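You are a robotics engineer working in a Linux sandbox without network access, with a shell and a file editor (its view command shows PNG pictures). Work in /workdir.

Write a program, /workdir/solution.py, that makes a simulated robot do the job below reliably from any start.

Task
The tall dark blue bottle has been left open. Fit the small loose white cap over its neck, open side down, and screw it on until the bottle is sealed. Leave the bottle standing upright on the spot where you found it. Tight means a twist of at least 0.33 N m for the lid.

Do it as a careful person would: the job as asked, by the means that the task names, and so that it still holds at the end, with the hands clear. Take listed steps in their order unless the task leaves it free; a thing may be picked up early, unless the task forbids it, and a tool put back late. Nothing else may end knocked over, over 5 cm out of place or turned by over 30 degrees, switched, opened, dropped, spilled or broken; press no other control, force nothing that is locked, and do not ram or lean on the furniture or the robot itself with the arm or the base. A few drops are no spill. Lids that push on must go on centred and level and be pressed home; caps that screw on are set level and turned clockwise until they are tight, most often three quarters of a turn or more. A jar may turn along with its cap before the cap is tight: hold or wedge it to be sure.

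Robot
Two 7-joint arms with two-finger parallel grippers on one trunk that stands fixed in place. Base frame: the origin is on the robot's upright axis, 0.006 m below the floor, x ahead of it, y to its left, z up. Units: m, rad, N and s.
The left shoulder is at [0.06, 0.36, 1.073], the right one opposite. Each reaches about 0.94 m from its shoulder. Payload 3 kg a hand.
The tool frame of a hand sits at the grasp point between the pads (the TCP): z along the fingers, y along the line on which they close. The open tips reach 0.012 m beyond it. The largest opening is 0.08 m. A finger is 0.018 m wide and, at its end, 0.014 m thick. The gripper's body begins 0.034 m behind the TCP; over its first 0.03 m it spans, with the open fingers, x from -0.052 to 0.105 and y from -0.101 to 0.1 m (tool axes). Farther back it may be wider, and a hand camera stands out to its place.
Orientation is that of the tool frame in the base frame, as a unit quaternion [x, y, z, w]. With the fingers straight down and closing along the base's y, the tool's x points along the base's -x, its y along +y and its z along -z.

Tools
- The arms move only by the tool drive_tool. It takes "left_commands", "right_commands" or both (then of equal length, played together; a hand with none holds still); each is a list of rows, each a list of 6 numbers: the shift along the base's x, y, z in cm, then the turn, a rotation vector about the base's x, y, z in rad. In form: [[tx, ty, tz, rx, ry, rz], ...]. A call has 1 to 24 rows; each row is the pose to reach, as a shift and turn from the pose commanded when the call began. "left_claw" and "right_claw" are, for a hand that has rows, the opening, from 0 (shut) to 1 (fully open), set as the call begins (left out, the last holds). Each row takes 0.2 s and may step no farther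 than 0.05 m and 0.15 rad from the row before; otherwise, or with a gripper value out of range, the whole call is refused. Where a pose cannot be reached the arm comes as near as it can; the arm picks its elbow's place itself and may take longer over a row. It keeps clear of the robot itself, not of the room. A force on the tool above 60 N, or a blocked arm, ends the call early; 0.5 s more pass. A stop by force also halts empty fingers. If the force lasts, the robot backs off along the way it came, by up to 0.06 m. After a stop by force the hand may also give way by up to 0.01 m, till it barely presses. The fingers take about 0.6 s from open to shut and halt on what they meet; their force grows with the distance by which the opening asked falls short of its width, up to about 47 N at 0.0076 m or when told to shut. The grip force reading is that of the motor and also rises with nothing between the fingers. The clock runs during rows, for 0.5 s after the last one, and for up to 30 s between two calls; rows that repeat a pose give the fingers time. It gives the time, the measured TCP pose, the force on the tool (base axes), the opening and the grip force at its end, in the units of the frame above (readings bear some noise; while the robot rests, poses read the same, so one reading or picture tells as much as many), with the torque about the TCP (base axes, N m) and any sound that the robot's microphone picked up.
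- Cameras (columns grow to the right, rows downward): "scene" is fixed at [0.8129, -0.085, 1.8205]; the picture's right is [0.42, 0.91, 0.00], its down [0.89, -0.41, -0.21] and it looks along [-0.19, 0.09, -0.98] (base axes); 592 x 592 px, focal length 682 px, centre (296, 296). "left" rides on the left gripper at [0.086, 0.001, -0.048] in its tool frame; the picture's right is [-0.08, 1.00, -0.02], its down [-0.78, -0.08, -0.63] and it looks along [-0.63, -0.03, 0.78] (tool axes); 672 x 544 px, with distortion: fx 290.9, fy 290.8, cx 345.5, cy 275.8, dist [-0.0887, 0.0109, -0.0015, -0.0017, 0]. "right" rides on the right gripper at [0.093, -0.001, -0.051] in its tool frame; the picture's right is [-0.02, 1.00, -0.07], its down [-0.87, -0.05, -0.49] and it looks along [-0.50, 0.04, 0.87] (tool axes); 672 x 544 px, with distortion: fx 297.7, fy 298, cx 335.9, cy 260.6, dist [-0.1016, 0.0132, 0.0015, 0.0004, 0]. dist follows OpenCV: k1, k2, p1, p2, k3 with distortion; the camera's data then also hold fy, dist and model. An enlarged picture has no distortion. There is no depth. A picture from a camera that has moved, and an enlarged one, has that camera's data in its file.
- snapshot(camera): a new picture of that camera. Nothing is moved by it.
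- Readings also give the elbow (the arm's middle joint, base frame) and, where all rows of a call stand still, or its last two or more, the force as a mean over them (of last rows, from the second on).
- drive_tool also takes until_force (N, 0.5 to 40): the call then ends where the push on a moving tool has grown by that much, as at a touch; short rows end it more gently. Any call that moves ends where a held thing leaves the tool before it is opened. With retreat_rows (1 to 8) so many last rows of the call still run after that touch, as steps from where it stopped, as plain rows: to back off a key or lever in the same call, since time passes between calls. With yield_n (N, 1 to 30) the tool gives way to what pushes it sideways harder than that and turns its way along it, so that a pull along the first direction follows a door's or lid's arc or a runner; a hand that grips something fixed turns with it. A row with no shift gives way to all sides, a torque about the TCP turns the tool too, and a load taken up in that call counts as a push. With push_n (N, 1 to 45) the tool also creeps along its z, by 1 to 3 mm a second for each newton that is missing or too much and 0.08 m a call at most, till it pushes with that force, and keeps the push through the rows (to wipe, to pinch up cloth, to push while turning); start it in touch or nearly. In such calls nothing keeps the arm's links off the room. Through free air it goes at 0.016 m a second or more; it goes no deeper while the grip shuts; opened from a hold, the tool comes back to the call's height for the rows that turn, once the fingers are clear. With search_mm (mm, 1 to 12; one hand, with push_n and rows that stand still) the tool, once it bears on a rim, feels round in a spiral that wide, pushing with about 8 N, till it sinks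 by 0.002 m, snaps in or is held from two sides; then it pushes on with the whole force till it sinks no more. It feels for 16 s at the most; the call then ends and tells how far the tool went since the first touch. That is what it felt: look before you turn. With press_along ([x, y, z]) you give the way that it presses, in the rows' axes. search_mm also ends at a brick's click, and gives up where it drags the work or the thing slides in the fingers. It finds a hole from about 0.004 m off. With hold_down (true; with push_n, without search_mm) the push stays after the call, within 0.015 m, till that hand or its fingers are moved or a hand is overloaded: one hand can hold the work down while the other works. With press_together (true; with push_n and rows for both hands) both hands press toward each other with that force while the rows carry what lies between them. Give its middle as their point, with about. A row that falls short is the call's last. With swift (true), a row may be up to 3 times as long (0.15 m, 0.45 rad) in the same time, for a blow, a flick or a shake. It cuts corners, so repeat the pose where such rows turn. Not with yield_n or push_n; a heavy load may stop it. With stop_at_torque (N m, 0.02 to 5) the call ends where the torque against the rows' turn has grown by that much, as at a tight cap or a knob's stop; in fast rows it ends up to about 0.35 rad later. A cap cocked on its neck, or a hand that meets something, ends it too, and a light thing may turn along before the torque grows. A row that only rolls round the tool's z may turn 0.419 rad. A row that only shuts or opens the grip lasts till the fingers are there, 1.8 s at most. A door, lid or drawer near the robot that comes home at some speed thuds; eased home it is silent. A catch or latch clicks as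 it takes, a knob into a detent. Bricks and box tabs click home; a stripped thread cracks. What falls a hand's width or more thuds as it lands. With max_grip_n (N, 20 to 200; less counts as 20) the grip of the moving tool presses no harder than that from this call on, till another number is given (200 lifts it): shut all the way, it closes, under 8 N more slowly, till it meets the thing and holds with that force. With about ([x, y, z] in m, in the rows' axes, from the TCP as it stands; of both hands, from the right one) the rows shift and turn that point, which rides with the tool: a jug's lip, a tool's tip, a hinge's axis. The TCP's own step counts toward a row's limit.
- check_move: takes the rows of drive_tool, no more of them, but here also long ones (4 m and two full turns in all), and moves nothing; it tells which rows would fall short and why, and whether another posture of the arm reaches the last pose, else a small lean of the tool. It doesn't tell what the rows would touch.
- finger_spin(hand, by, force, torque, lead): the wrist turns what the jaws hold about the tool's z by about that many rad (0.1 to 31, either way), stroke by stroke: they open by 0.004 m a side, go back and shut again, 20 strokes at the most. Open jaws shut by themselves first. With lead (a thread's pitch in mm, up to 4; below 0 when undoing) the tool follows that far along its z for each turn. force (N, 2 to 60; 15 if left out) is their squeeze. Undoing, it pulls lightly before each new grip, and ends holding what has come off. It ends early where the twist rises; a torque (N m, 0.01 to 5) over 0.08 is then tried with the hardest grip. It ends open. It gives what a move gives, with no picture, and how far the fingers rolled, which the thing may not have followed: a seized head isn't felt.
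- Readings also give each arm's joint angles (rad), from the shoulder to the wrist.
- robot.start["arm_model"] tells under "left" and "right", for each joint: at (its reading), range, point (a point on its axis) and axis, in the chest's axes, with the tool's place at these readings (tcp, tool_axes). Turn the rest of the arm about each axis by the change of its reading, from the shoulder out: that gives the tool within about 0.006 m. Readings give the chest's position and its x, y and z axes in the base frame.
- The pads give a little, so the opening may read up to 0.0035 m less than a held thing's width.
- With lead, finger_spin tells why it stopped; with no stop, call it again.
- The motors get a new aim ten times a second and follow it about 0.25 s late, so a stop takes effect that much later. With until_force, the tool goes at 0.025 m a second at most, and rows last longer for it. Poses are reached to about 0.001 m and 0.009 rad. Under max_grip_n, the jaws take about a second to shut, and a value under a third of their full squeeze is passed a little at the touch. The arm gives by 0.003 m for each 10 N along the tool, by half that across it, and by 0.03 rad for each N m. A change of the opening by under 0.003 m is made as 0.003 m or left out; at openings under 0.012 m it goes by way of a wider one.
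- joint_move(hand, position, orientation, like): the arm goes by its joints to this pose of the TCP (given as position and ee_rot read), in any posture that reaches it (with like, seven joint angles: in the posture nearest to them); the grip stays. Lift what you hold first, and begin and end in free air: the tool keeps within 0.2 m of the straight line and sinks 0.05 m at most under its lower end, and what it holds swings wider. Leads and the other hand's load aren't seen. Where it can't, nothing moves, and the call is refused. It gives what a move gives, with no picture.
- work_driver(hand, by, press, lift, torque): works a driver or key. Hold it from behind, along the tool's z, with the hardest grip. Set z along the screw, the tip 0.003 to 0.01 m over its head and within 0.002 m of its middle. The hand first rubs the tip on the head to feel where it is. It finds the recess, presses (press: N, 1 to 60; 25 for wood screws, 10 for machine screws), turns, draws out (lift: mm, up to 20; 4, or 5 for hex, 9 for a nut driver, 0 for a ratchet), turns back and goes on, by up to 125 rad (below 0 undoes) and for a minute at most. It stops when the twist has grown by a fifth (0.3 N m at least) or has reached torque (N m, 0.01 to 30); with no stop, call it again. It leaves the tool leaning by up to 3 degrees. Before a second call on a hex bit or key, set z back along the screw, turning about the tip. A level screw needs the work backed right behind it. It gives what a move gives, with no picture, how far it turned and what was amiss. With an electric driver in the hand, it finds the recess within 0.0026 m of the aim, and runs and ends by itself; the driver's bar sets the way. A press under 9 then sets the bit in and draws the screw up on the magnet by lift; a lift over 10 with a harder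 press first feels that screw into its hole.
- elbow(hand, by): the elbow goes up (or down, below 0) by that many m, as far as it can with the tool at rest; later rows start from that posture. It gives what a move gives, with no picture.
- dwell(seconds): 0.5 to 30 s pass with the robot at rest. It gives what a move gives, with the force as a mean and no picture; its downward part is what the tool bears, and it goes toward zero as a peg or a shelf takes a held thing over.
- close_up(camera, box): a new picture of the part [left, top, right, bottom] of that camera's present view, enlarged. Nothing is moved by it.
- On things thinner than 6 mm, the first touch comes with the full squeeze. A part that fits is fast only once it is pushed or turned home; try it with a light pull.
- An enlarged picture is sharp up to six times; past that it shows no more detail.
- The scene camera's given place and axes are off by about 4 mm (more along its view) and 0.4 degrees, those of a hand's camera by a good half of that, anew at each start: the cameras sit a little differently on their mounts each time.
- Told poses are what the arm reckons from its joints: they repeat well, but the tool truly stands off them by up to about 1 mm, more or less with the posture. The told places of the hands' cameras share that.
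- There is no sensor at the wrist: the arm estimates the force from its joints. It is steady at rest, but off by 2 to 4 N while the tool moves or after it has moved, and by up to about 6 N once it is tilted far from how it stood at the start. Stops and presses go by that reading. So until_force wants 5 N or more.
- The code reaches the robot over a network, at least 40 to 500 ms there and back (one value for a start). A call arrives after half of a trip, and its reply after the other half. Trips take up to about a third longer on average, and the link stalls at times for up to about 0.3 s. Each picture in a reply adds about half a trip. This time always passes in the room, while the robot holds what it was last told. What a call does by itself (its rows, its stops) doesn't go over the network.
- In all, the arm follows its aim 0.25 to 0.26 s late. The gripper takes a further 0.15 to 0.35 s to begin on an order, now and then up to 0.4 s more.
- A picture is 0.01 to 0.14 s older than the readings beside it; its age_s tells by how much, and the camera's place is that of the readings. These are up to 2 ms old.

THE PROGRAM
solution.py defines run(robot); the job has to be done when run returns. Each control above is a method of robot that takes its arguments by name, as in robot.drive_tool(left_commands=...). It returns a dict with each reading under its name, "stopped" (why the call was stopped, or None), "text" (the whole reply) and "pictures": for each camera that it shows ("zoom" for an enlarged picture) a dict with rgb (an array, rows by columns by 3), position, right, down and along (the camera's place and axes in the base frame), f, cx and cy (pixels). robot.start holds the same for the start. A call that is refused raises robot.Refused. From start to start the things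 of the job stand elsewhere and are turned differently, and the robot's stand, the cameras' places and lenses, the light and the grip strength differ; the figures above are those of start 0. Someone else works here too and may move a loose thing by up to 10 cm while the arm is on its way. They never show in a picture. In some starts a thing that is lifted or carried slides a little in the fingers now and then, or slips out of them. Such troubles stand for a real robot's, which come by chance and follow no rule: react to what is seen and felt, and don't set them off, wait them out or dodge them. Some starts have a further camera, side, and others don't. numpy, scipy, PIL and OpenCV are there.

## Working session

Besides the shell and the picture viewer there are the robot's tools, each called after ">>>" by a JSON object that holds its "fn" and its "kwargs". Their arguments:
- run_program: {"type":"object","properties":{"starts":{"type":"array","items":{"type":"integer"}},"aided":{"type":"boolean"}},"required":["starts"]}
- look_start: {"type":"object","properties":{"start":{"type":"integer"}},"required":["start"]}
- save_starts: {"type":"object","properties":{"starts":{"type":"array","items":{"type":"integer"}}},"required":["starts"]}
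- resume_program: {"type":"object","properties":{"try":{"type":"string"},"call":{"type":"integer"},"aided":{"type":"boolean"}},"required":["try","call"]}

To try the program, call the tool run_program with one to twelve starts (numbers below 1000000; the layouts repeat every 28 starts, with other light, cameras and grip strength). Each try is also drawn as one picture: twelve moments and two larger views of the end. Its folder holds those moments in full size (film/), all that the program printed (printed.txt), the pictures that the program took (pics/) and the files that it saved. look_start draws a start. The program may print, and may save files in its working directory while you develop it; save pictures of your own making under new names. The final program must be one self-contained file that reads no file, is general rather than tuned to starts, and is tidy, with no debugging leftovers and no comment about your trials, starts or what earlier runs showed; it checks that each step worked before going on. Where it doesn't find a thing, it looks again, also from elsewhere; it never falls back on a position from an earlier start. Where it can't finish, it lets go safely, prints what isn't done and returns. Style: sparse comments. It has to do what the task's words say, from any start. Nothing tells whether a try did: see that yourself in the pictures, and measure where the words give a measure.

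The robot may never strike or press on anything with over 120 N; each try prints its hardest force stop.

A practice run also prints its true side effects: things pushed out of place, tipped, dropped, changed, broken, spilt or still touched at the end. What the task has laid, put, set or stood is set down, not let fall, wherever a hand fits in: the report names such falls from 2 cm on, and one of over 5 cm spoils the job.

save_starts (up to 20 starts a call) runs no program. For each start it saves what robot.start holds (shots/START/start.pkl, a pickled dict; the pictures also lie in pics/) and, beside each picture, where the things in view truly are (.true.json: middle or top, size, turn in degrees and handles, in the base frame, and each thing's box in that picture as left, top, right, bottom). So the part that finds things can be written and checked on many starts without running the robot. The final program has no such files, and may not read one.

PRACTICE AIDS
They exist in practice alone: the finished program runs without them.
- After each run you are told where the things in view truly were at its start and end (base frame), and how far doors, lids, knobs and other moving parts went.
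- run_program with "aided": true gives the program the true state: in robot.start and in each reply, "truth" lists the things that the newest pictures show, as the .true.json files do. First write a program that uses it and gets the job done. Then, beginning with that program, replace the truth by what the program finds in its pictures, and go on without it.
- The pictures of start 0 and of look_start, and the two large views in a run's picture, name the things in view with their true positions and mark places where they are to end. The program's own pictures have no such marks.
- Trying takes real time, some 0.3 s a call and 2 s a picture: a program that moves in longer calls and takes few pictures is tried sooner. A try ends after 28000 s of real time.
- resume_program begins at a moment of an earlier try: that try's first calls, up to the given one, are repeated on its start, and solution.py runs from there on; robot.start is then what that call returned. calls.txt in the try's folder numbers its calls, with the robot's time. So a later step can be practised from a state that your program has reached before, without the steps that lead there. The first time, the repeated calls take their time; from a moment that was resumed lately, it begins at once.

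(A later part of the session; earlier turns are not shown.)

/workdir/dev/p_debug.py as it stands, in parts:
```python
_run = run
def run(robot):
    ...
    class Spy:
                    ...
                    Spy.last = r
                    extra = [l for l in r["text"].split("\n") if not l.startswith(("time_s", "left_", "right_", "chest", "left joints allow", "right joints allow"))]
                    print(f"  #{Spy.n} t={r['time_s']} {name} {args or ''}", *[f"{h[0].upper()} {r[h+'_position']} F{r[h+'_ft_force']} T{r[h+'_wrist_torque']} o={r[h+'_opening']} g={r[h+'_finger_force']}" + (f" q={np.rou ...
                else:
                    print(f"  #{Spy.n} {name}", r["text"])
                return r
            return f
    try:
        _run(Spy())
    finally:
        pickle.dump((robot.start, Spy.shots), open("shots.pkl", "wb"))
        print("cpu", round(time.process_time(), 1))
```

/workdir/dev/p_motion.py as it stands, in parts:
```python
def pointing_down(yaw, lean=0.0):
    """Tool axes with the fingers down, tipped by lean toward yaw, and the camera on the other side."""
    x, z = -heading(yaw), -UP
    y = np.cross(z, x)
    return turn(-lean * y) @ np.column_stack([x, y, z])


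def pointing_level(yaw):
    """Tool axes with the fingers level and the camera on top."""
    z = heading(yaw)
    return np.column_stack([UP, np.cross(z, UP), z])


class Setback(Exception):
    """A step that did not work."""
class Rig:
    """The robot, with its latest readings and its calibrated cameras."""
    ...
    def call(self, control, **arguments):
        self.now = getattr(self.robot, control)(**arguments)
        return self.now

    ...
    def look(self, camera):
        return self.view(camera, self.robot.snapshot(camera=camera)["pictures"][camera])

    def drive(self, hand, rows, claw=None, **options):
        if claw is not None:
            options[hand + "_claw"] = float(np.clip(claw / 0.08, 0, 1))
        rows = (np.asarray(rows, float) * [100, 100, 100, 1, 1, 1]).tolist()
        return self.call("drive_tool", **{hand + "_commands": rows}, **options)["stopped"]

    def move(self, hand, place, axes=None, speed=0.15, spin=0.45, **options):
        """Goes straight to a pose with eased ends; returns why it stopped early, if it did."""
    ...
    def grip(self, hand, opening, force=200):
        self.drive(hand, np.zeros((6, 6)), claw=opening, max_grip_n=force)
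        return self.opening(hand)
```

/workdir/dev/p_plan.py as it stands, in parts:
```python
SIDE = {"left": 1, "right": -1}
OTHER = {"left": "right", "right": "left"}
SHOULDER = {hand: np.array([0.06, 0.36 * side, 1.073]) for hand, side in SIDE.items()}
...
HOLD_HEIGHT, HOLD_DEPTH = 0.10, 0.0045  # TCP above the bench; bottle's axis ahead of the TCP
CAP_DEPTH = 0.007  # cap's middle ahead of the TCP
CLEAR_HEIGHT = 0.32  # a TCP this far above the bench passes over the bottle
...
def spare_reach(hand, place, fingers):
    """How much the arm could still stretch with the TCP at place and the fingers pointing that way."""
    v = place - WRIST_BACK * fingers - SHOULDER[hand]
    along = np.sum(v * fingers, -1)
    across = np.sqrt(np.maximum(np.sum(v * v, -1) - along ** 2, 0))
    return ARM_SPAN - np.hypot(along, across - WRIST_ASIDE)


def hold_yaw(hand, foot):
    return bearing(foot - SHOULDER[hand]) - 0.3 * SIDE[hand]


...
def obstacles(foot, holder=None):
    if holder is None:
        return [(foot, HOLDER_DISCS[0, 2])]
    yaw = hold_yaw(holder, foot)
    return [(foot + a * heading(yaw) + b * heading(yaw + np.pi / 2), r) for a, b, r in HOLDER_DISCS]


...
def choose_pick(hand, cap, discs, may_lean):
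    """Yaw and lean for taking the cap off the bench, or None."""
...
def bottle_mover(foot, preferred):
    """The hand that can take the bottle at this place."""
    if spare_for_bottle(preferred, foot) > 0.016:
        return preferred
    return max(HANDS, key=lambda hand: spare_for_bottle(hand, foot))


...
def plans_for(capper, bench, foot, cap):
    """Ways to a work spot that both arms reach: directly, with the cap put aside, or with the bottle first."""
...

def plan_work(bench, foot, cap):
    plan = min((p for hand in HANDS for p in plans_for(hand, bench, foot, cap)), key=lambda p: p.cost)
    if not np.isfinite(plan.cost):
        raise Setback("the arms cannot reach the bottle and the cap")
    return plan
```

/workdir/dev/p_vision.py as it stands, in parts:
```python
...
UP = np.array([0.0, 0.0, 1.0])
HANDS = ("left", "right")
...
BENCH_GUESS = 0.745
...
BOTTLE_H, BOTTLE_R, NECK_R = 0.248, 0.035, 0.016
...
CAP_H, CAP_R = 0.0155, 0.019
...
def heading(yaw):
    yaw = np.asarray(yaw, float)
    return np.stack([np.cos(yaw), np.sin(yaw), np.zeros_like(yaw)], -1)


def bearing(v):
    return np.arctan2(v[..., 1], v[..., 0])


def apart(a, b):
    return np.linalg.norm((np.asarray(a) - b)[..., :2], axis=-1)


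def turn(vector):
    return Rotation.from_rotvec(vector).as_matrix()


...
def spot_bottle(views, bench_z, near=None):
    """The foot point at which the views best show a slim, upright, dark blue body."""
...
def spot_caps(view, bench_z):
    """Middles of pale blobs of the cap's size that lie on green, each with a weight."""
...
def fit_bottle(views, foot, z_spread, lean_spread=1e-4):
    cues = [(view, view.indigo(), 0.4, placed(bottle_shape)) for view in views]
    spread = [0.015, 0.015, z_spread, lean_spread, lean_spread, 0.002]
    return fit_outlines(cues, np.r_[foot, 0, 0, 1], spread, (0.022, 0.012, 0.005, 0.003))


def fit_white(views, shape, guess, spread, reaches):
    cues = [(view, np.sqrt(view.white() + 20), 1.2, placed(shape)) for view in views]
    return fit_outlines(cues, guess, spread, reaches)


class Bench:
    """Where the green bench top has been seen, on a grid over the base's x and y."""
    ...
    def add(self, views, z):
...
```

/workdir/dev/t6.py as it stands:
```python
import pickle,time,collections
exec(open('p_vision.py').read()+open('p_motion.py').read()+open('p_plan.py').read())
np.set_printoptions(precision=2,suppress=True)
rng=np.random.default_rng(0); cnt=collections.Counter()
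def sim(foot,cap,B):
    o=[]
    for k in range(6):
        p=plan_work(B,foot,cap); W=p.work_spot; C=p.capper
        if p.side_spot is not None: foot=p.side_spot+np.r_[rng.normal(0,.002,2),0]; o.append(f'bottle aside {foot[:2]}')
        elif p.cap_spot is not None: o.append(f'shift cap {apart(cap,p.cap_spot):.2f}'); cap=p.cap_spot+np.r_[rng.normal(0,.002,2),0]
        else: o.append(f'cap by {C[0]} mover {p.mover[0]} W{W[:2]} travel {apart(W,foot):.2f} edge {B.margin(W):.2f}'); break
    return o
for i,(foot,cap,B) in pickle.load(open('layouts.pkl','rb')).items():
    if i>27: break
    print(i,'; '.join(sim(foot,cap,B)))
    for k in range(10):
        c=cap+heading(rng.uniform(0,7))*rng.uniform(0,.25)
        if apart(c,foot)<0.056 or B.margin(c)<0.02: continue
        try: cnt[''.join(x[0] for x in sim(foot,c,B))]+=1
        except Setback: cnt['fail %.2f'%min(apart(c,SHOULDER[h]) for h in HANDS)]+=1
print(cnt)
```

```bash
cd /workdir/dev; python3 - <<'E'
s=open('p_plan.py').read()
s=s[:s.index('def plan_work')]+'''def plan_work(bench, foot, cap):
    plans = [p for hand in HANDS for p in plans_for(hand, bench, foot, cap) if np.isfinite(p.cost)]
    if not plans:
        raise Setback("the arms cannot reach the bottle and the cap")
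    return min(plans, key=lambda p: p.cost)
'''
open('p_plan.py','w').write(s)
E
python3 t6.py | cut -c1-200 | tail -30
cat > p_job.py <<'E'


POSTURE_DOWN = [0.2, -0.2, 0.1, 2.0, 0.0, 1.35, 0.3]
POSTURE_LEVEL = [-0.9, 0.8, 1.2, 2.2, 2.4, 0.7, -0.4]
WIDE, AROUND_CAP = 0.08, 0.056
LIGHT_GRIP, CARRY_GRIP = 20, 45
TIGHT, TIGHTEN_TO = 0.33, 0.65  # the twist is read to about 0.15 N m


class Job:
    def __init__(self, robot):
        self.rig = Rig(robot)
        self.bench = Bench()
        self.bench_z = None
        self.foot = self.cap = None
        self.home = None
        self.bottle_turn = 0.0
        self.cap_size = 1.0
        self.on_neck = self.sealed = False
        self.holds = dict.fromkeys(HANDS)

    def is_level(self, hand):
        return self.rig.axes(hand)[2, 2] > -0.5

    def go(self, hand, place, axes=None, **options):
        stopped = self.rig.move(hand, place, axes, **options)
        if stopped or np.linalg.norm(self.rig.place(hand) - place) > 0.008:
            raise Setback(f"the {hand} hand did not get there: {stopped or 'out of reach'}")

    def rest(self, hand, level, toward=None):
        """Takes an empty hand up and back to where it overlooks the bench."""
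        rig, shoulder = self.rig, SHOULDER[hand]
        yaw = bearing(self.foot - shoulder) if toward is None else toward
        poses = {False: (shoulder + 0.46 * heading(yaw) + 0.09 * UP, pointing_down(yaw)),
                 True: (shoulder + 0.56 * heading(yaw) + 0.08 * UP, pointing_level(yaw - 0.3 * SIDE[hand]))}
        self.go(hand, *poses[self.is_level(hand)])
        if level != self.is_level(hand):
            place, axes = poses[level]
            rig.call("joint_move", hand=hand, position=place.tolist(),
                     orientation=Rotation.from_matrix(axes).as_quat().tolist(),
                     like=POSTURE_LEVEL if level else POSTURE_DOWN)

    def overhead(self, hand, place, axes):
        """The point over place that clears the bottle, drawn in as far as the arm needs."""
        point = np.r_[place[:2], self.bench_z + CLEAR_HEIGHT]
        while spare_reach(hand, point, axes[:, 2]) < 0.012:
            point -= 0.003 * heading(bearing(point - SHOULDER[hand]))
        return point

    # Looking

    def recognise(self, views):
        """Finds the bottle, the cap and the bench in views from afar."""
        z = BENCH_GUESS if self.bench_z is None else self.bench_z
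        foot, score = spot_bottle(views.values(), z)
        if score < 0.6:
            return False
        blobs = [(middle, weight, name) for name, view in views.items() for middle, weight in spot_caps(view, z)]
        groups = [[b for b in blobs if apart(b[0], middle) < 0.03] for middle, _, _ in blobs]
        group = max(groups, key=lambda g: sum(b[1] for b in g), default=[])
        if sum(b[1] for b in group) < 1.2:
            return False
        names = [b[2] for b in group]
        names = HANDS if set(HANDS) <= set(names) else names
        z_spread = 0.012 if self.bench_z is None else 0.002
        cap, shares = fit_white([views[n] for n in names], cap_shape, np.r_[np.mean([b[0] for b in group], 0), 0, 0, 1],
                                [0.01, 0.01, z_spread, 1e-4, 1e-4, 0.05], (0.012, 0.006, 0.003))
        print("cap", cap, shares, names)  #DBG
        if self.bench_z is None:
            self.bench_z = cap[2] - CAP_H / 2
        bottle, shares = fit_bottle(views.values(), np.r_[foot[:2], self.bench_z], 0.001)
        print("bottle", foot, score, bottle, shares)  #DBG
        self.foot, self.cap = np.r_[bottle[:2], self.bench_z], cap[:3]
        self.bench.add([views[hand] for hand in HANDS], self.bench_z)
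        return True

    def survey(self):
        rig = self.rig
        if rig.now is rig.robot.start:
            if self.recognise({name: rig.view(name, picture) for name, picture in rig.now["pictures"].items()}):
                return
        for swing in (None, 0.0, 0.35, -0.35):
            if swing is not None:
                for hand in HANDS:
                    self.rest(hand, self.is_level(hand), bearing(rig.place(hand) - SHOULDER[hand]) + swing)
            if self.recognise({name: rig.look(name) for name in rig.robot.start["pictures"]}):
                return
        raise Setback("the bottle and the cap were not both seen")

    def sight_bottle(self, hand, allowed):
        """Refines the bottle's place from this hand's camera."""
        view = self.rig.look(hand)
        bottle, (share,) = fit_bottle([view], self.foot, 0.001)
        print("sight bottle", bottle, share)  #DBG
        if share < 0.4 or apart(bottle[:3], self.foot) > allowed:
            raise Setback("the bottle is not where it was seen")
        self.foot = np.r_[bottle[:2], self.bench_z]

    def sight_cap(self, hand, earlier=()):
        """Refines the place of the cap on the bench; returns the views that agree on it."""
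        view = self.rig.look(hand)
        spread = [0.008, 0.008, 0.002, 1e-4, 1e-4, 0.01]
        cap, (share,) = fit_white([view], cap_shape, np.r_[self.cap, 0, 0, self.cap_size], spread, (0.01, 0.004, 0.002))
        print("sight cap", cap, share)  #DBG
        if share < 0.55:
            raise Setback("the cap is not where it was seen")
        views = [*earlier, view] if apart(cap[:3], self.cap) < 0.002 else [view]
        if len(views) > 1:
            cap, _ = fit_white(views, cap_shape, np.r_[cap[:5], 1], spread, (0.002, 0.001))
            self.cap_size = cap[5]
            print("  joint", cap, _)  #DBG
        self.cap = cap[:3]
        return views

    def sight_held_cap(self, hand, view):
        """The cap's middle and its axis, in the base frame."""
        fingers = self.rig.axes(hand)[:, 2]
        guess = np.r_[self.rig.place(hand) + CAP_DEPTH * fingers, np.cross(fingers, UP)[:2], self.cap_size]
        cap, (share,) = fit_white([view], cap_shape, guess, [0.004] * 3 + [0.1, 0.1, 1e-4], (0.007, 0.003, 0.001))
        print("held cap", (cap[:3] - self.rig.place(hand)) @ self.rig.axes(hand) * 1000, np.degrees(cap[3:5]), share)  #DBG
        if share < 0.5:
            raise Setback("the cap does not sit well in the fingers")
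        return cap[:3], turn([cap[3], cap[4], 0]) @ UP

    def sight_mouth(self, view, guess, reach):
        mouth, (share,) = fit_white([view], collar_shape, np.r_[guess, 0, 0, 1],
                                    [reach, reach, 0.003, 1e-4, 1e-4, 0.004], (reach, reach / 2, 0.002, 0.001))
        print("mouth", mouth, share)  #DBG
        if share < 0.6:
            raise Setback("the bottle's neck is not where it should be")
        return mouth[:3]

    # The bottle

    def bottle_pose(self, foot, yaw, back=0.0, up=0.0):
        return foot - (HOLD_DEPTH + back) * heading(yaw) + (HOLD_HEIGHT + up) * UP, pointing_level(yaw)

    def clasp_bottle(self, hand, force):
        self.holds[hand] = "bottle"
        if abs(self.rig.grip(hand, 0, force) - 2 * BOTTLE_R) > 0.006:
            raise Setback("the fingers missed the bottle")

    def take_bottle(self, hand):
        self.rest(hand, level=True)
        yaw = hold_yaw(hand, self.foot)
        self.sight_bottle(hand, 0.03)
        for back, up, allowed in ((0.12, 0.17, 0.025), (0.10, 0.0, 0.015), (0.056, 0.0, 0.008)):
            self.go(hand, *self.bottle_pose(self.foot, yaw, back, up))
            self.sight_bottle(hand, allowed)
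        self.go(hand, *self.bottle_pose(self.foot, yaw, 0.04), speed=0.04)
        if self.home is None:
            self.home = self.foot
        self.holds[hand] = "bottle"
        self.go(hand, *self.bottle_pose(self.foot, yaw), speed=0.03)
        self.clasp_bottle(hand, CARRY_GRIP)

    def carry_bottle(self, hand, spot, yaw):
        """Carries the open bottle upright, just over the bench, and stands it on the spot."""
        rig = self.rig
        self.bottle_turn += yaw - bearing(rig.axes(hand)[:, 2])
        self.go(hand, rig.place(hand) + 0.008 * UP, speed=0.02)
        self.go(hand, *self.bottle_pose(spot, yaw, up=0.007), speed=0.045, spin=0.2)
        rig.move(hand, self.bottle_pose(spot, yaw, up=-0.001)[0], speed=0.006, until_force=6)
        self.foot = spot

    def leave_bottle(self, hand):
        rig = self.rig
        height = rig.place(hand)[2] - self.bench_z - HOLD_HEIGHT
        if height > 0.002 and rig.opening(hand) > BOTTLE_R:
            rig.move(hand, rig.place(hand) - height * UP, speed=0.006, until_force=6)
        rig.grip(hand, WIDE)
        self.holds[hand] = None
        ahead = heading(bearing(rig.axes(hand)[:, 2]))
        rig.move(hand, rig.place(hand) - 0.08 * ahead, speed=0.04)
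        rig.move(hand, rig.place(hand) - 0.02 * ahead + 0.22 * UP)
        self.rest(hand, level=True)

    # The cap

    def pinch_cap(self, hand, force=LIGHT_GRIP):
        if abs(self.rig.grip(hand, 0, force) - (2 * CAP_R - 0.0015)) > 0.004:
            raise Setback("the fingers missed the cap")

    def take_cap(self, hand, may_lean):
        rig = self.rig
        holder = OTHER[hand] if self.holds[OTHER[hand]] else None
        pick = choose_pick(hand, self.cap, obstacles(self.foot, holder), may_lean)
        if pick is None:
            raise Setback("there is no room to take the cap")
        axes = pointing_down(*pick)
        if self.is_level(hand):
            self.rest(hand, level=False)
        self.go(hand, self.overhead(hand, self.cap, axes), axes)
        self.sight_cap(hand)
        views = ()
        for height, speed, opening in ((0.11, 0.15, WIDE), (0.035, 0.1, WIDE), (0.0, 0.03, AROUND_CAP)):
            self.go(hand, self.cap - CAP_DEPTH * axes[:, 2] + height * UP, axes, speed=speed, claw=opening)
            views = self.sight_cap(hand, views)
        place = self.cap - CAP_DEPTH * axes[:, 2]
        if np.linalg.norm(place - rig.place(hand)) > 0.0012:
            self.go(hand, place, axes, speed=0.01)
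        self.pinch_cap(hand)
        self.holds[hand] = "cap"

    def rise(self, hand):
        rig = self.rig
        if rig.place(hand)[2] < self.bench_z + CLEAR_HEIGHT - 0.01:
            self.go(hand, rig.place(hand) + 0.025 * UP, speed=0.04)
            self.go(hand, self.overhead(hand, rig.place(hand), rig.axes(hand)), speed=0.1)

    def lay_cap(self, hand):
        rig = self.rig
        low = np.r_[rig.place(hand)[:2], self.bench_z + CAP_H / 2 + CAP_DEPTH - 0.004]
        rig.move(hand, low, speed=0.007, until_force=5)
        rig.grip(hand, WIDE)
        self.holds[hand] = None

    def shift_cap(self, hand, spot):
        rig = self.rig
        self.take_cap(hand, may_lean=True)
        self.go(hand, rig.place(hand) + 0.008 * UP, speed=0.03)
        self.go(hand, np.r_[spot[:2], rig.place(hand)[2]], speed=0.08)
        self.lay_cap(hand)

    def seat_cap(self, hand):
        """Lines the held cap up with the neck by sight and lowers it on."""
        rig, holder = self.rig, OTHER[hand]
        mouth = np.r_[(rig.place(holder) + HOLD_DEPTH * rig.axes(holder)[:, 2])[:2], self.bench_z + BOTTLE_H]
        axes = pointing_down(bearing(mouth - SHOULDER[hand]))
        self.rise(hand)
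        self.go(hand, mouth + 0.052 * UP, axes, speed=0.1)
        gap, reach, touching = 0.005, 0.008, False
        for attempt in range(14):
            view = rig.look(hand)
            cap, axis = self.sight_held_cap(hand, view)
            mouth = self.sight_mouth(view, mouth, reach)
            rim = cap - CAP_H / 2 * axis
            if touching:
                mouth = view.place + (mouth - view.place) * (rim - view.place)[2] / (mouth - view.place)[2]
            print("miss", (mouth - rim) * 1000, touching)  #DBG
            lean = np.cross(axis, UP)
            right = turn(lean if np.linalg.norm(lean) > 0.025 else np.zeros(3))
            axes = right @ axes
            target = mouth + right @ (rig.place(hand) - rim)
            if touching:
                self.go(hand, rig.place(hand) + 0.002 * UP, speed=0.01)
            if touching or apart(mouth, rim) > 0.0004 or attempt == 0 or np.linalg.norm(lean) > 0.025:
                self.go(hand, target + (0.002 if touching else gap) * UP, axes, speed=0.04)
                if not touching and attempt < 3:
                    reach = 0.003
                    continue
            rig.move(hand, target - 0.014 * UP, speed=0.006, until_force=6)
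            if rig.opening(hand) < CAP_R:
                raise Setback("the cap slipped out of the fingers")
            if attempt in (7, 11) and rig.place(hand)[2] > target[2] - 0.006:
                rig.drive(hand, np.zeros((3, 6)), push_n=8, search_mm=3)
            print("sunk", target[2] - rig.place(hand)[2])  #DBG
            if rig.place(hand)[2] < target[2] - 0.006:
                self.on_neck, self.holds[hand] = True, None
                self.cap = np.r_[mouth[:2], mouth[2] + CAP_H / 2 + rig.place(hand)[2] - target[2]]
                rig.look(hand)  #DBG
                return
            touching = True
        raise Setback("the cap does not go over the neck")

    def twists(self, hand):
        """The twist against clockwise turning as each of the two arms reads it."""
        now = self.rig.now
        return np.array([now[hand + "_wrist_torque"][2], -now[OTHER[hand] + "_wrist_torque"][2]])

    def screw_cap(self, hand):
        rig = self.rig
        ahead = bearing(self.cap - SHOULDER[hand])
        place = self.cap + CAP_DEPTH * UP
        turned = 0.0
        for stroke in range(9):
            rig.grip(hand, AROUND_CAP)
            self.go(hand, place, pointing_down(ahead + 1.0), spin=0.7)
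            idle = self.twists(hand)
            rig.look(hand)  #DBG
            self.pinch_cap(hand)
            for part in range(4):
                rig.drive(hand, np.outer([1, 2, 3, 4, 4], [0, 0, 0, 0, 0, -0.125]), push_n=5)
                turned += 0.5
                twist = self.twists(hand) - idle
                print("turned", turned, twist, rig.place(hand))  #DBG
                if twist[1] > 0.2:
                    break
            place[2] = rig.place(hand)[2]
            if twist[1] > 0.2:
                break
        rig.grip(hand, AROUND_CAP)
        self.go(hand, place, pointing_down(ahead + 0.3), spin=0.7)
        idle = self.twists(hand)
        rig.look(hand)  #DBG
        self.pinch_cap(hand, 200)
        for step in range(40):
            rig.drive(hand, np.outer([0.5, 1, 1, 1], [0, 0, 0, 0, 0, -0.015]))
            twist = self.twists(hand) - idle
            print("tighten", step, twist)  #DBG
            if twist.mean() >= TIGHTEN_TO and twist.min() >= 0.5:
                self.sealed = True
                break
        rig.grip(hand, AROUND_CAP)
        rig.look(hand)  #DBG

    # The whole job

    def stand_back(self):
        """Sets down whatever is held and takes both hands clear."""
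        rig = self.rig
        for hand in sorted(HANDS, key=self.is_level):
            if self.holds[hand] == "bottle":
                self.leave_bottle(hand)
                continue
            if self.holds[hand] == "cap" and rig.opening(hand) > 0.01:
                if rig.place(hand)[2] > self.bench_z + 0.2:
                    self.rise(hand)
                    self.go(hand, self.overhead(hand, self.cap, rig.axes(hand)))
                self.go(hand, np.r_[rig.place(hand)[:2], min(rig.place(hand)[2], self.bench_z + 0.035)])
                self.lay_cap(hand)
            self.holds[hand] = None
            if rig.opening(hand) < WIDE - 0.003:
                rig.grip(hand, WIDE)
            if not self.is_level(hand):
                self.rise(hand)
            self.rest(hand, self.is_level(hand))

    def close_bottle(self):
        """One round of work: makes room if that is needed, or else puts the cap on."""
        plan = plan_work(self.bench, self.foot, None if self.on_neck else self.cap)
        print(plan)  #DBG
        capper, mover, holder = plan.capper, plan.mover, OTHER[plan.capper]
        if plan.side_spot is not None:
            self.take_bottle(mover)
            self.carry_bottle(mover, plan.side_spot, hold_yaw(mover, plan.side_spot))
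        elif plan.cap_spot is not None:
            self.shift_cap(capper, plan.cap_spot)
        else:
            if apart(plan.work_spot, self.foot) > 0:
                self.take_bottle(mover)
                self.carry_bottle(mover, plan.work_spot, hold_yaw(mover, plan.work_spot))
                if mover != holder:
                    self.leave_bottle(mover)
            if not self.holds[holder]:
                self.take_bottle(holder)
            else:
                self.rig.grip(holder, WIDE)
            self.clasp_bottle(holder, 200)
            self.take_cap(capper, may_lean=False)
            self.seat_cap(capper)
            self.screw_cap(capper)
            self.rig.grip(capper, WIDE)
            self.rise(capper)
            self.rest(capper, level=False)

    def return_bottle(self):
        if apart(self.foot, self.home) > 0.005:
            holder = next((hand for hand in HANDS if self.holds[hand]), "left")
            mover = bottle_mover(self.home, holder)
            if not self.holds[mover]:
                self.stand_back()
                self.take_bottle(mover)
            yaw = bearing(self.rig.axes(mover)[:, 2]) - self.bottle_turn
            usual = hold_yaw(mover, self.home)
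            self.carry_bottle(mover, self.home, np.clip(yaw, usual - 0.15, usual + 0.15))

    def work(self):
        for _ in range(6):
            try:
                self.survey()
                if _ == 0:
                    self.stand_back()
                self.close_bottle()
                if self.sealed:
                    self.return_bottle()
                    self.stand_back()
                    for name in self.rig.robot.start["pictures"]:  #DBG
                        self.rig.look(name)  #DBG
                    return
            except Setback as setback:
                print("SETBACK", setback)
                for name in self.rig.robot.start["pictures"]:  #DBG
                    self.rig.look(name)  #DBG
            self.stand_back()


def run(robot):
    Job(robot).work()
E
python3 - <<'E'
s=open('p_debug.py').read()
s=s.replace('''    try:
        _run(Spy())
    finally:''','''    import io, contextlib
    log = io.StringIO()
    try:
        with contextlib.redirect_stdout(log):
            _run(Spy())
    finally:
        open("log.txt", "w").write(log.getvalue())
        for l in log.getvalue().split("\\n"):
            if l.startswith(("SETBACK", "sunk", "Done", "Not done", "Setback", "NOTE")) or "REFUSED" in l or "sound" in l: print(l[:30] + " .. " + l[-130:] if len(l) > 170 else l)''')
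open('p_debug.py','w').write(s)
E
cat > build.sh <<'E'
cd /workdir/dev
if [ "$1" = final ]; then cat p_vision.py p_motion.py p_plan.py p_job.py | grep -v '#DBG' > ../solution.py
else cat p_vision.py p_motion.py p_plan.py p_job.py $1 p_debug.py > ../solution.py; fi
python3 -m py_compile ../solution.py
E
sh build.sh
```

```text
0 shift cap 0.35; cap by l mover r W[0.73 0.03] travel 0.23 edge 0.14
1 cap by r mover l W[0.68 0.06] travel 0.19 edge 0.09
2 shift cap 0.19; cap by l mover r W[0.74 0.05] travel 0.07 edge 0.17
3 bottle aside [0.86 0.01]; shift cap 0.23; cap by r mover l W[ 0.76 -0.09] travel 0.14 edge 0.14
4 cap by r mover l W[0.68 0.08] travel 0.13 edge 0.08
5 cap by r mover r W[0.7  0.04] travel 0.21 edge 0.15
6 cap by r mover l W[0.68 0.1 ] travel 0.18 edge 0.09
7 cap by r mover l W[0.72 0.03] travel 0.18 edge 0.08
8 shift cap 0.27; cap by l mover r W[ 0.71 -0.01] travel 0.17 edge 0.14
9 shift cap 0.18; cap by l mover r W[0.72 0.01] travel 0.13 edge 0.14
10 shift cap 0.31; cap by l mover r W[0.76 0.09] travel 0.22 edge 0.14
11 shift cap 0.21; cap by r mover l W[ 0.75 -0.07] travel 0.11 edge 0.14
12 bottle aside [0.88 0.05]; shift cap 0.26; cap by r mover l W[ 0.75 -0.07] travel 0.18 edge 0.14
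13 cap by r mover r W[ 0.61 -0.34] travel 0.24 edge 0.09
14 shift cap 0.20; cap by l mover r W[ 0.71 -0.01] travel 0.11 edge 0.14
15 shift cap 0.17; cap by r mover l W[0.71 0.01] travel 0.17 edge 0.14
16 shift cap 0.19; cap by r mover l W[0.72 0.  ] travel 0.17 edge 0.11
17 shift cap 0.19; cap by r mover l W[ 0.75 -0.07] travel 0.09 edge 0.17
18 shift cap 0.26; cap by l mover r W[0.75 0.07] travel 0.12 edge 0.16
19 cap by r mover l W[0.64 0.11] travel 0.26 edge 0.09
20 shift cap 0.31; cap by l mover r W[0.76 0.09] travel 0.21 edge 0.14
21 shift cap 0.21; cap by r mover l W[ 0.74 -0.05] travel 0.19 edge 0.12
22 cap by r mover r W[ 0.62 -0.31] travel 0.32 edge 0.10
23 cap by l mover l W[0.66 0.27] travel 0.39 edge 0.07
24 cap by r mover l W[0.65 0.11] travel 0.19 edge 0.08
25 cap by r mover l W[0.68 0.1 ] travel 0.06 edge 0.12
26 shift cap 0.21; cap by r mover r W[ 0.77 -0.13] travel 0.13 edge 0.17
27 bottle aside [0.87 0.02]; shift cap 0.26; cap by r mover l W[ 0.77 -0.12] travel 0.17 edge 0.14
Counter({'c': 105, 'sc': 57, 'bsc': 33, 'fail 0.90': 5, 'fail 0.88': 4, 'bc': 4, 'fail 0.91': 2, 'fail 0.76': 1, 'fail 0.93': 1, 'fail 0.87': 1, 'fail 0.89': 1, 'fail 0.92': 1})
```

>>> {"fn": "run_program", "kwargs": {"starts": [0,7,13], "aided": true}}

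```text
start 0: the program ran to its end; ended at 235 s after 116 calls; force stops 0; side effects: none; picture: runs/010_start0/film.png
truly, at the start (base frame, m): release agent bottle middle [0.83, -0.175, 0.875], turned 24.0 degrees
truly, at the end (base frame, m): release agent bottle middle [0.831, -0.174, 0.875], turned 16.0 degrees
sunk 0.0008735941906541367
sunk 0.008899999999999908
cpu 7.1

start 7: the program ran to its end; ended at 168 s after 88 calls; force stops 0; side effects: none; picture: runs/010_start7/film.png
truly, at the start (base frame, m): release agent bottle middle [0.9, 0.051, 0.867], turned 92.0 degrees; fourth ion blower power switch middle [0.755, -0.203, 1.594], turned to -7.0 degrees (shut -7.0, open 7.0)
truly, at the end (base frame, m): release agent bottle middle [0.899, 0.051, 0.867], turned 93.0 degrees
truly, parts that move: fourth ion blower power switch turns from -7 (shut) to 7 (open) degrees: -7 at the start, -7 to -7 on the way, -7 at the end
sunk 0.010106968196862964
cpu 4.6

start 13: the program ran to its end; ended at 143 s after 110 calls; force stops 0; side effects: none; picture: runs/010_start13/film.png
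truly, at the start (base frame, m): release agent bottle middle [0.696, -0.569, 0.866], turned 168.0 degrees
truly, at the end (base frame, m): release agent bottle middle [0.696, -0.569, 0.866], turned 168.0 degrees; flux canister middle [0.982, -0.763, 1.151], turned -171.0 degrees
SETBACK the bottle is not where it was seen
SETBACK the bottle is not where it was seen
SETBACK the bottle is not where it was seen
SETBACK the bottle is not where it was seen
SETBACK the bottle is not where it was seen
SETBACK the bottle is not where it was seen
cpu 14.8
```

```bash
cd /workdir; grep -v '^  #' runs/010_start0/log.txt | cut -c1-150; echo; grep -e ^turned -e ^tighten -e ^miss runs/010_start7/log.txt | cut -c1-150; echo; grep -v '^  #' runs/010_start13/log.txt | head -6 | cut -c1-200
```

```text
cap [ 0.6924 -0.1048  0.7588 -0.     -0.      1.0226] [0.9 0.9] ('left', 'right')
bottle [ 0.8187 -0.1573  0.745 ] 2.973089098930359 [ 0.8309 -0.1731  0.751  -0.     -0.      0.996 ] [0.1067 0.5467 0.7467]
Plan(cost=np.float64(0.09949324104549967), capper='left', mover='right', work_spot=array([0.73  , 0.03  , 0.7511]), cap_spot=array([0.78  , 0.23  , 0.
sight cap [ 0.6911 -0.105   0.7597 -0.      0.      1.0079] 0.92
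sight cap [ 0.6911 -0.1048  0.7589 -0.      0.      0.9966] 0.98
sight cap [ 0.6917 -0.1052  0.758   0.      0.      0.9978] 1.0
  joint [ 0.6914 -0.105   0.7583  0.      0.      0.9966] [1.   0.86]
sight cap [ 0.6916 -0.1053  0.7579 -0.     -0.      0.996 ] 1.0
  joint [ 0.6915 -0.1052  0.758   0.      0.      0.9965] [0.94 0.96 0.96]
cap [ 0.7772  0.2298  0.76   -0.      0.      1.0147] [0.94 0.66] ('left', 'right')
bottle [ 0.8187 -0.1573  0.7511] 2.9671148657798767 [ 0.8265 -0.1737  0.7525 -0.     -0.      0.9989] [0.3467 0.4    0.4533]
Plan(cost=np.float64(-0.09977814062769236), capper='left', mover='right', work_spot=array([0.73  , 0.03  , 0.7511]), cap_spot=None, side_spot=None)
sight bottle [ 0.8322 -0.1743  0.7488 -0.     -0.      0.9955] 0.7066666666666667
sight bottle [ 0.8317 -0.1732  0.7499 -0.     -0.      0.9983] 0.72
sight bottle [ 0.8321 -0.173   0.7507 -0.     -0.      0.9997] 0.6
sight bottle [ 0.8315 -0.1734  0.7509  0.     -0.      0.9998] 0.48
sight cap [ 0.7784  0.2294  0.7606 -0.      0.      1.0025] 0.92
sight cap [ 0.7782  0.2292  0.7597 -0.      0.      0.9926] 0.96
sight cap [ 0.7787  0.2293  0.7584 -0.      0.      0.9934] 1.0
  joint [0.7792 0.2292 0.7579 0.     0.     1.    ] [0.98 0.96]
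sight cap [ 0.7794  0.2291  0.7577 -0.     -0.      0.9997] 1.0
  joint [ 0.7792  0.2292  0.7578  0.     -0.      0.9994] [0.96 1.   0.94]
held cap [-0.8918 -0.0693  7.7646] [-0.6336 -0.5688] 0.88
mouth [ 0.728   0.029   0.998  -0.     -0.      0.9998] 0.9833333333333333
miss [ -2.1767  -0.0545 -38.0346] False
held cap [-0.7251  0.0312 12.0254] [ 0.0638 -0.6906] 0.92
mouth [ 0.7281  0.0292  0.9979 -0.     -0.      1.    ] 0.9333333333333333
miss [ 0.4281 -0.4437 -0.6926] False
held cap [-0.4019  0.0036 12.1972] [-0.3075 -0.3749] 0.92
mouth [ 0.7281  0.0292  0.9979 -0.     -0.      1.    ] 0.95
miss [-0.1102  0.7816 -5.2415] False
held cap [-0.7386 -0.1122 12.2726] [-0.359  -0.5158] 0.92
mouth [ 0.7281  0.0291  0.998   0.     -0.      1.    ] 0.9333333333333333
miss [-0.1256 -0.7471 -4.8264] False
sunk 0.0008735941906541367
held cap [-0.6831 -0.1013 11.6057] [ 0.2143 -0.6074] 0.94
mouth [ 0.7281  0.0292  0.9981 -0.     -0.      1.    ] 0.95
miss [0.3502 0.0195 0.    ] True
sunk 0.008899999999999908
turned 0.5 [0.06 0.02] [0.7292 0.0287 1.0033]
turned 1.0 [-0.01  0.02] [0.7289 0.0286 1.003 ]
turned 1.5 [0.15 0.03] [0.729  0.0283 1.0027]
turned 2.0 [0.05 0.09] [0.7291 0.028  1.0024]
turned 2.5 [ 0.08 -0.26] [0.7283 0.0295 0.9986]
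turned 3.0 [0.   0.08] [0.7287 0.0291 0.9982]
turned 3.5 [0.12 0.04] [0.7286 0.0292 0.9979]
turned 4.0 [ 0.09 -0.14] [0.7286 0.0288 0.9976]
turned 4.5 [0.09 0.19] [0.7282 0.0296 0.9939]
turned 5.0 [0.39 0.49] [0.729  0.0296 0.9936]
tighten 0 [0.09 0.02]
tighten 1 [0.3  0.29]
tighten 2 [0.47 0.37]
tighten 3 [0.55 0.51]
tighten 4 [0.88 0.8 ]

miss [ -0.8989  -1.131  -35.3366] False
miss [-0.382   0.3405 -5.5893] False
miss [ 1.0926  0.2894 -5.3382] False
miss [-0.371  -0.2076 -4.993 ] False
turned 0.5 [-0.03  0.11] [0.7205 0.0296 0.9959]
turned 1.0 [-0.04  0.04] [0.7198 0.0298 0.9954]
turned 1.5 [-0.12  0.18] [0.7199 0.0305 0.9953]
turned 2.0 [-0.16  0.1 ] [0.7201 0.0306 0.995 ]
turned 2.5 [0.24 0.  ] [0.7204 0.0303 0.9952]
turned 3.0 [-0.05 -0.08] [0.7204 0.0305 0.9947]
turned 3.5 [-0.03 -0.08] [0.7206 0.031  0.9944]
turned 4.0 [ 0.03 -0.07] [0.7206 0.0304 0.9941]
turned 4.5 [0.29 0.13] [0.7202 0.0296 0.9908]
turned 5.0 [0.59 0.77] [0.7199 0.0303 0.9906]
tighten 0 [0.19 0.16]
tighten 1 [0.3  0.33]
tighten 2 [0.56 0.59]
tighten 3 [0.64 0.67]

cap [ 0.4391 -0.5485  0.754   0.      0.      1.0266] [0.5  0.88] ('left', 'right')
bottle [ 0.668 -0.572  0.745] 2.4000000059604645 [ 0.6921 -0.5693  0.7489 -0.     -0.      0.9985] [0.56   0.3733 0.2533]
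Plan(cost=np.float64(0.146290229668262), capper='right', mover='right', work_spot=array([ 0.61  , -0.34  ,  0.7462]), cap_spot=None, side_spot=None)
sight bottle [ 0.6974 -0.5691  0.7458  0.     -0.      0.9992] 0.29333333333333333
SETBACK the bottle is not where it was seen
cap [ 0.4364 -0.5521  0.7522  0.      0.      1.0073] [0.98 0.4 ] ['scene', 'left']
```

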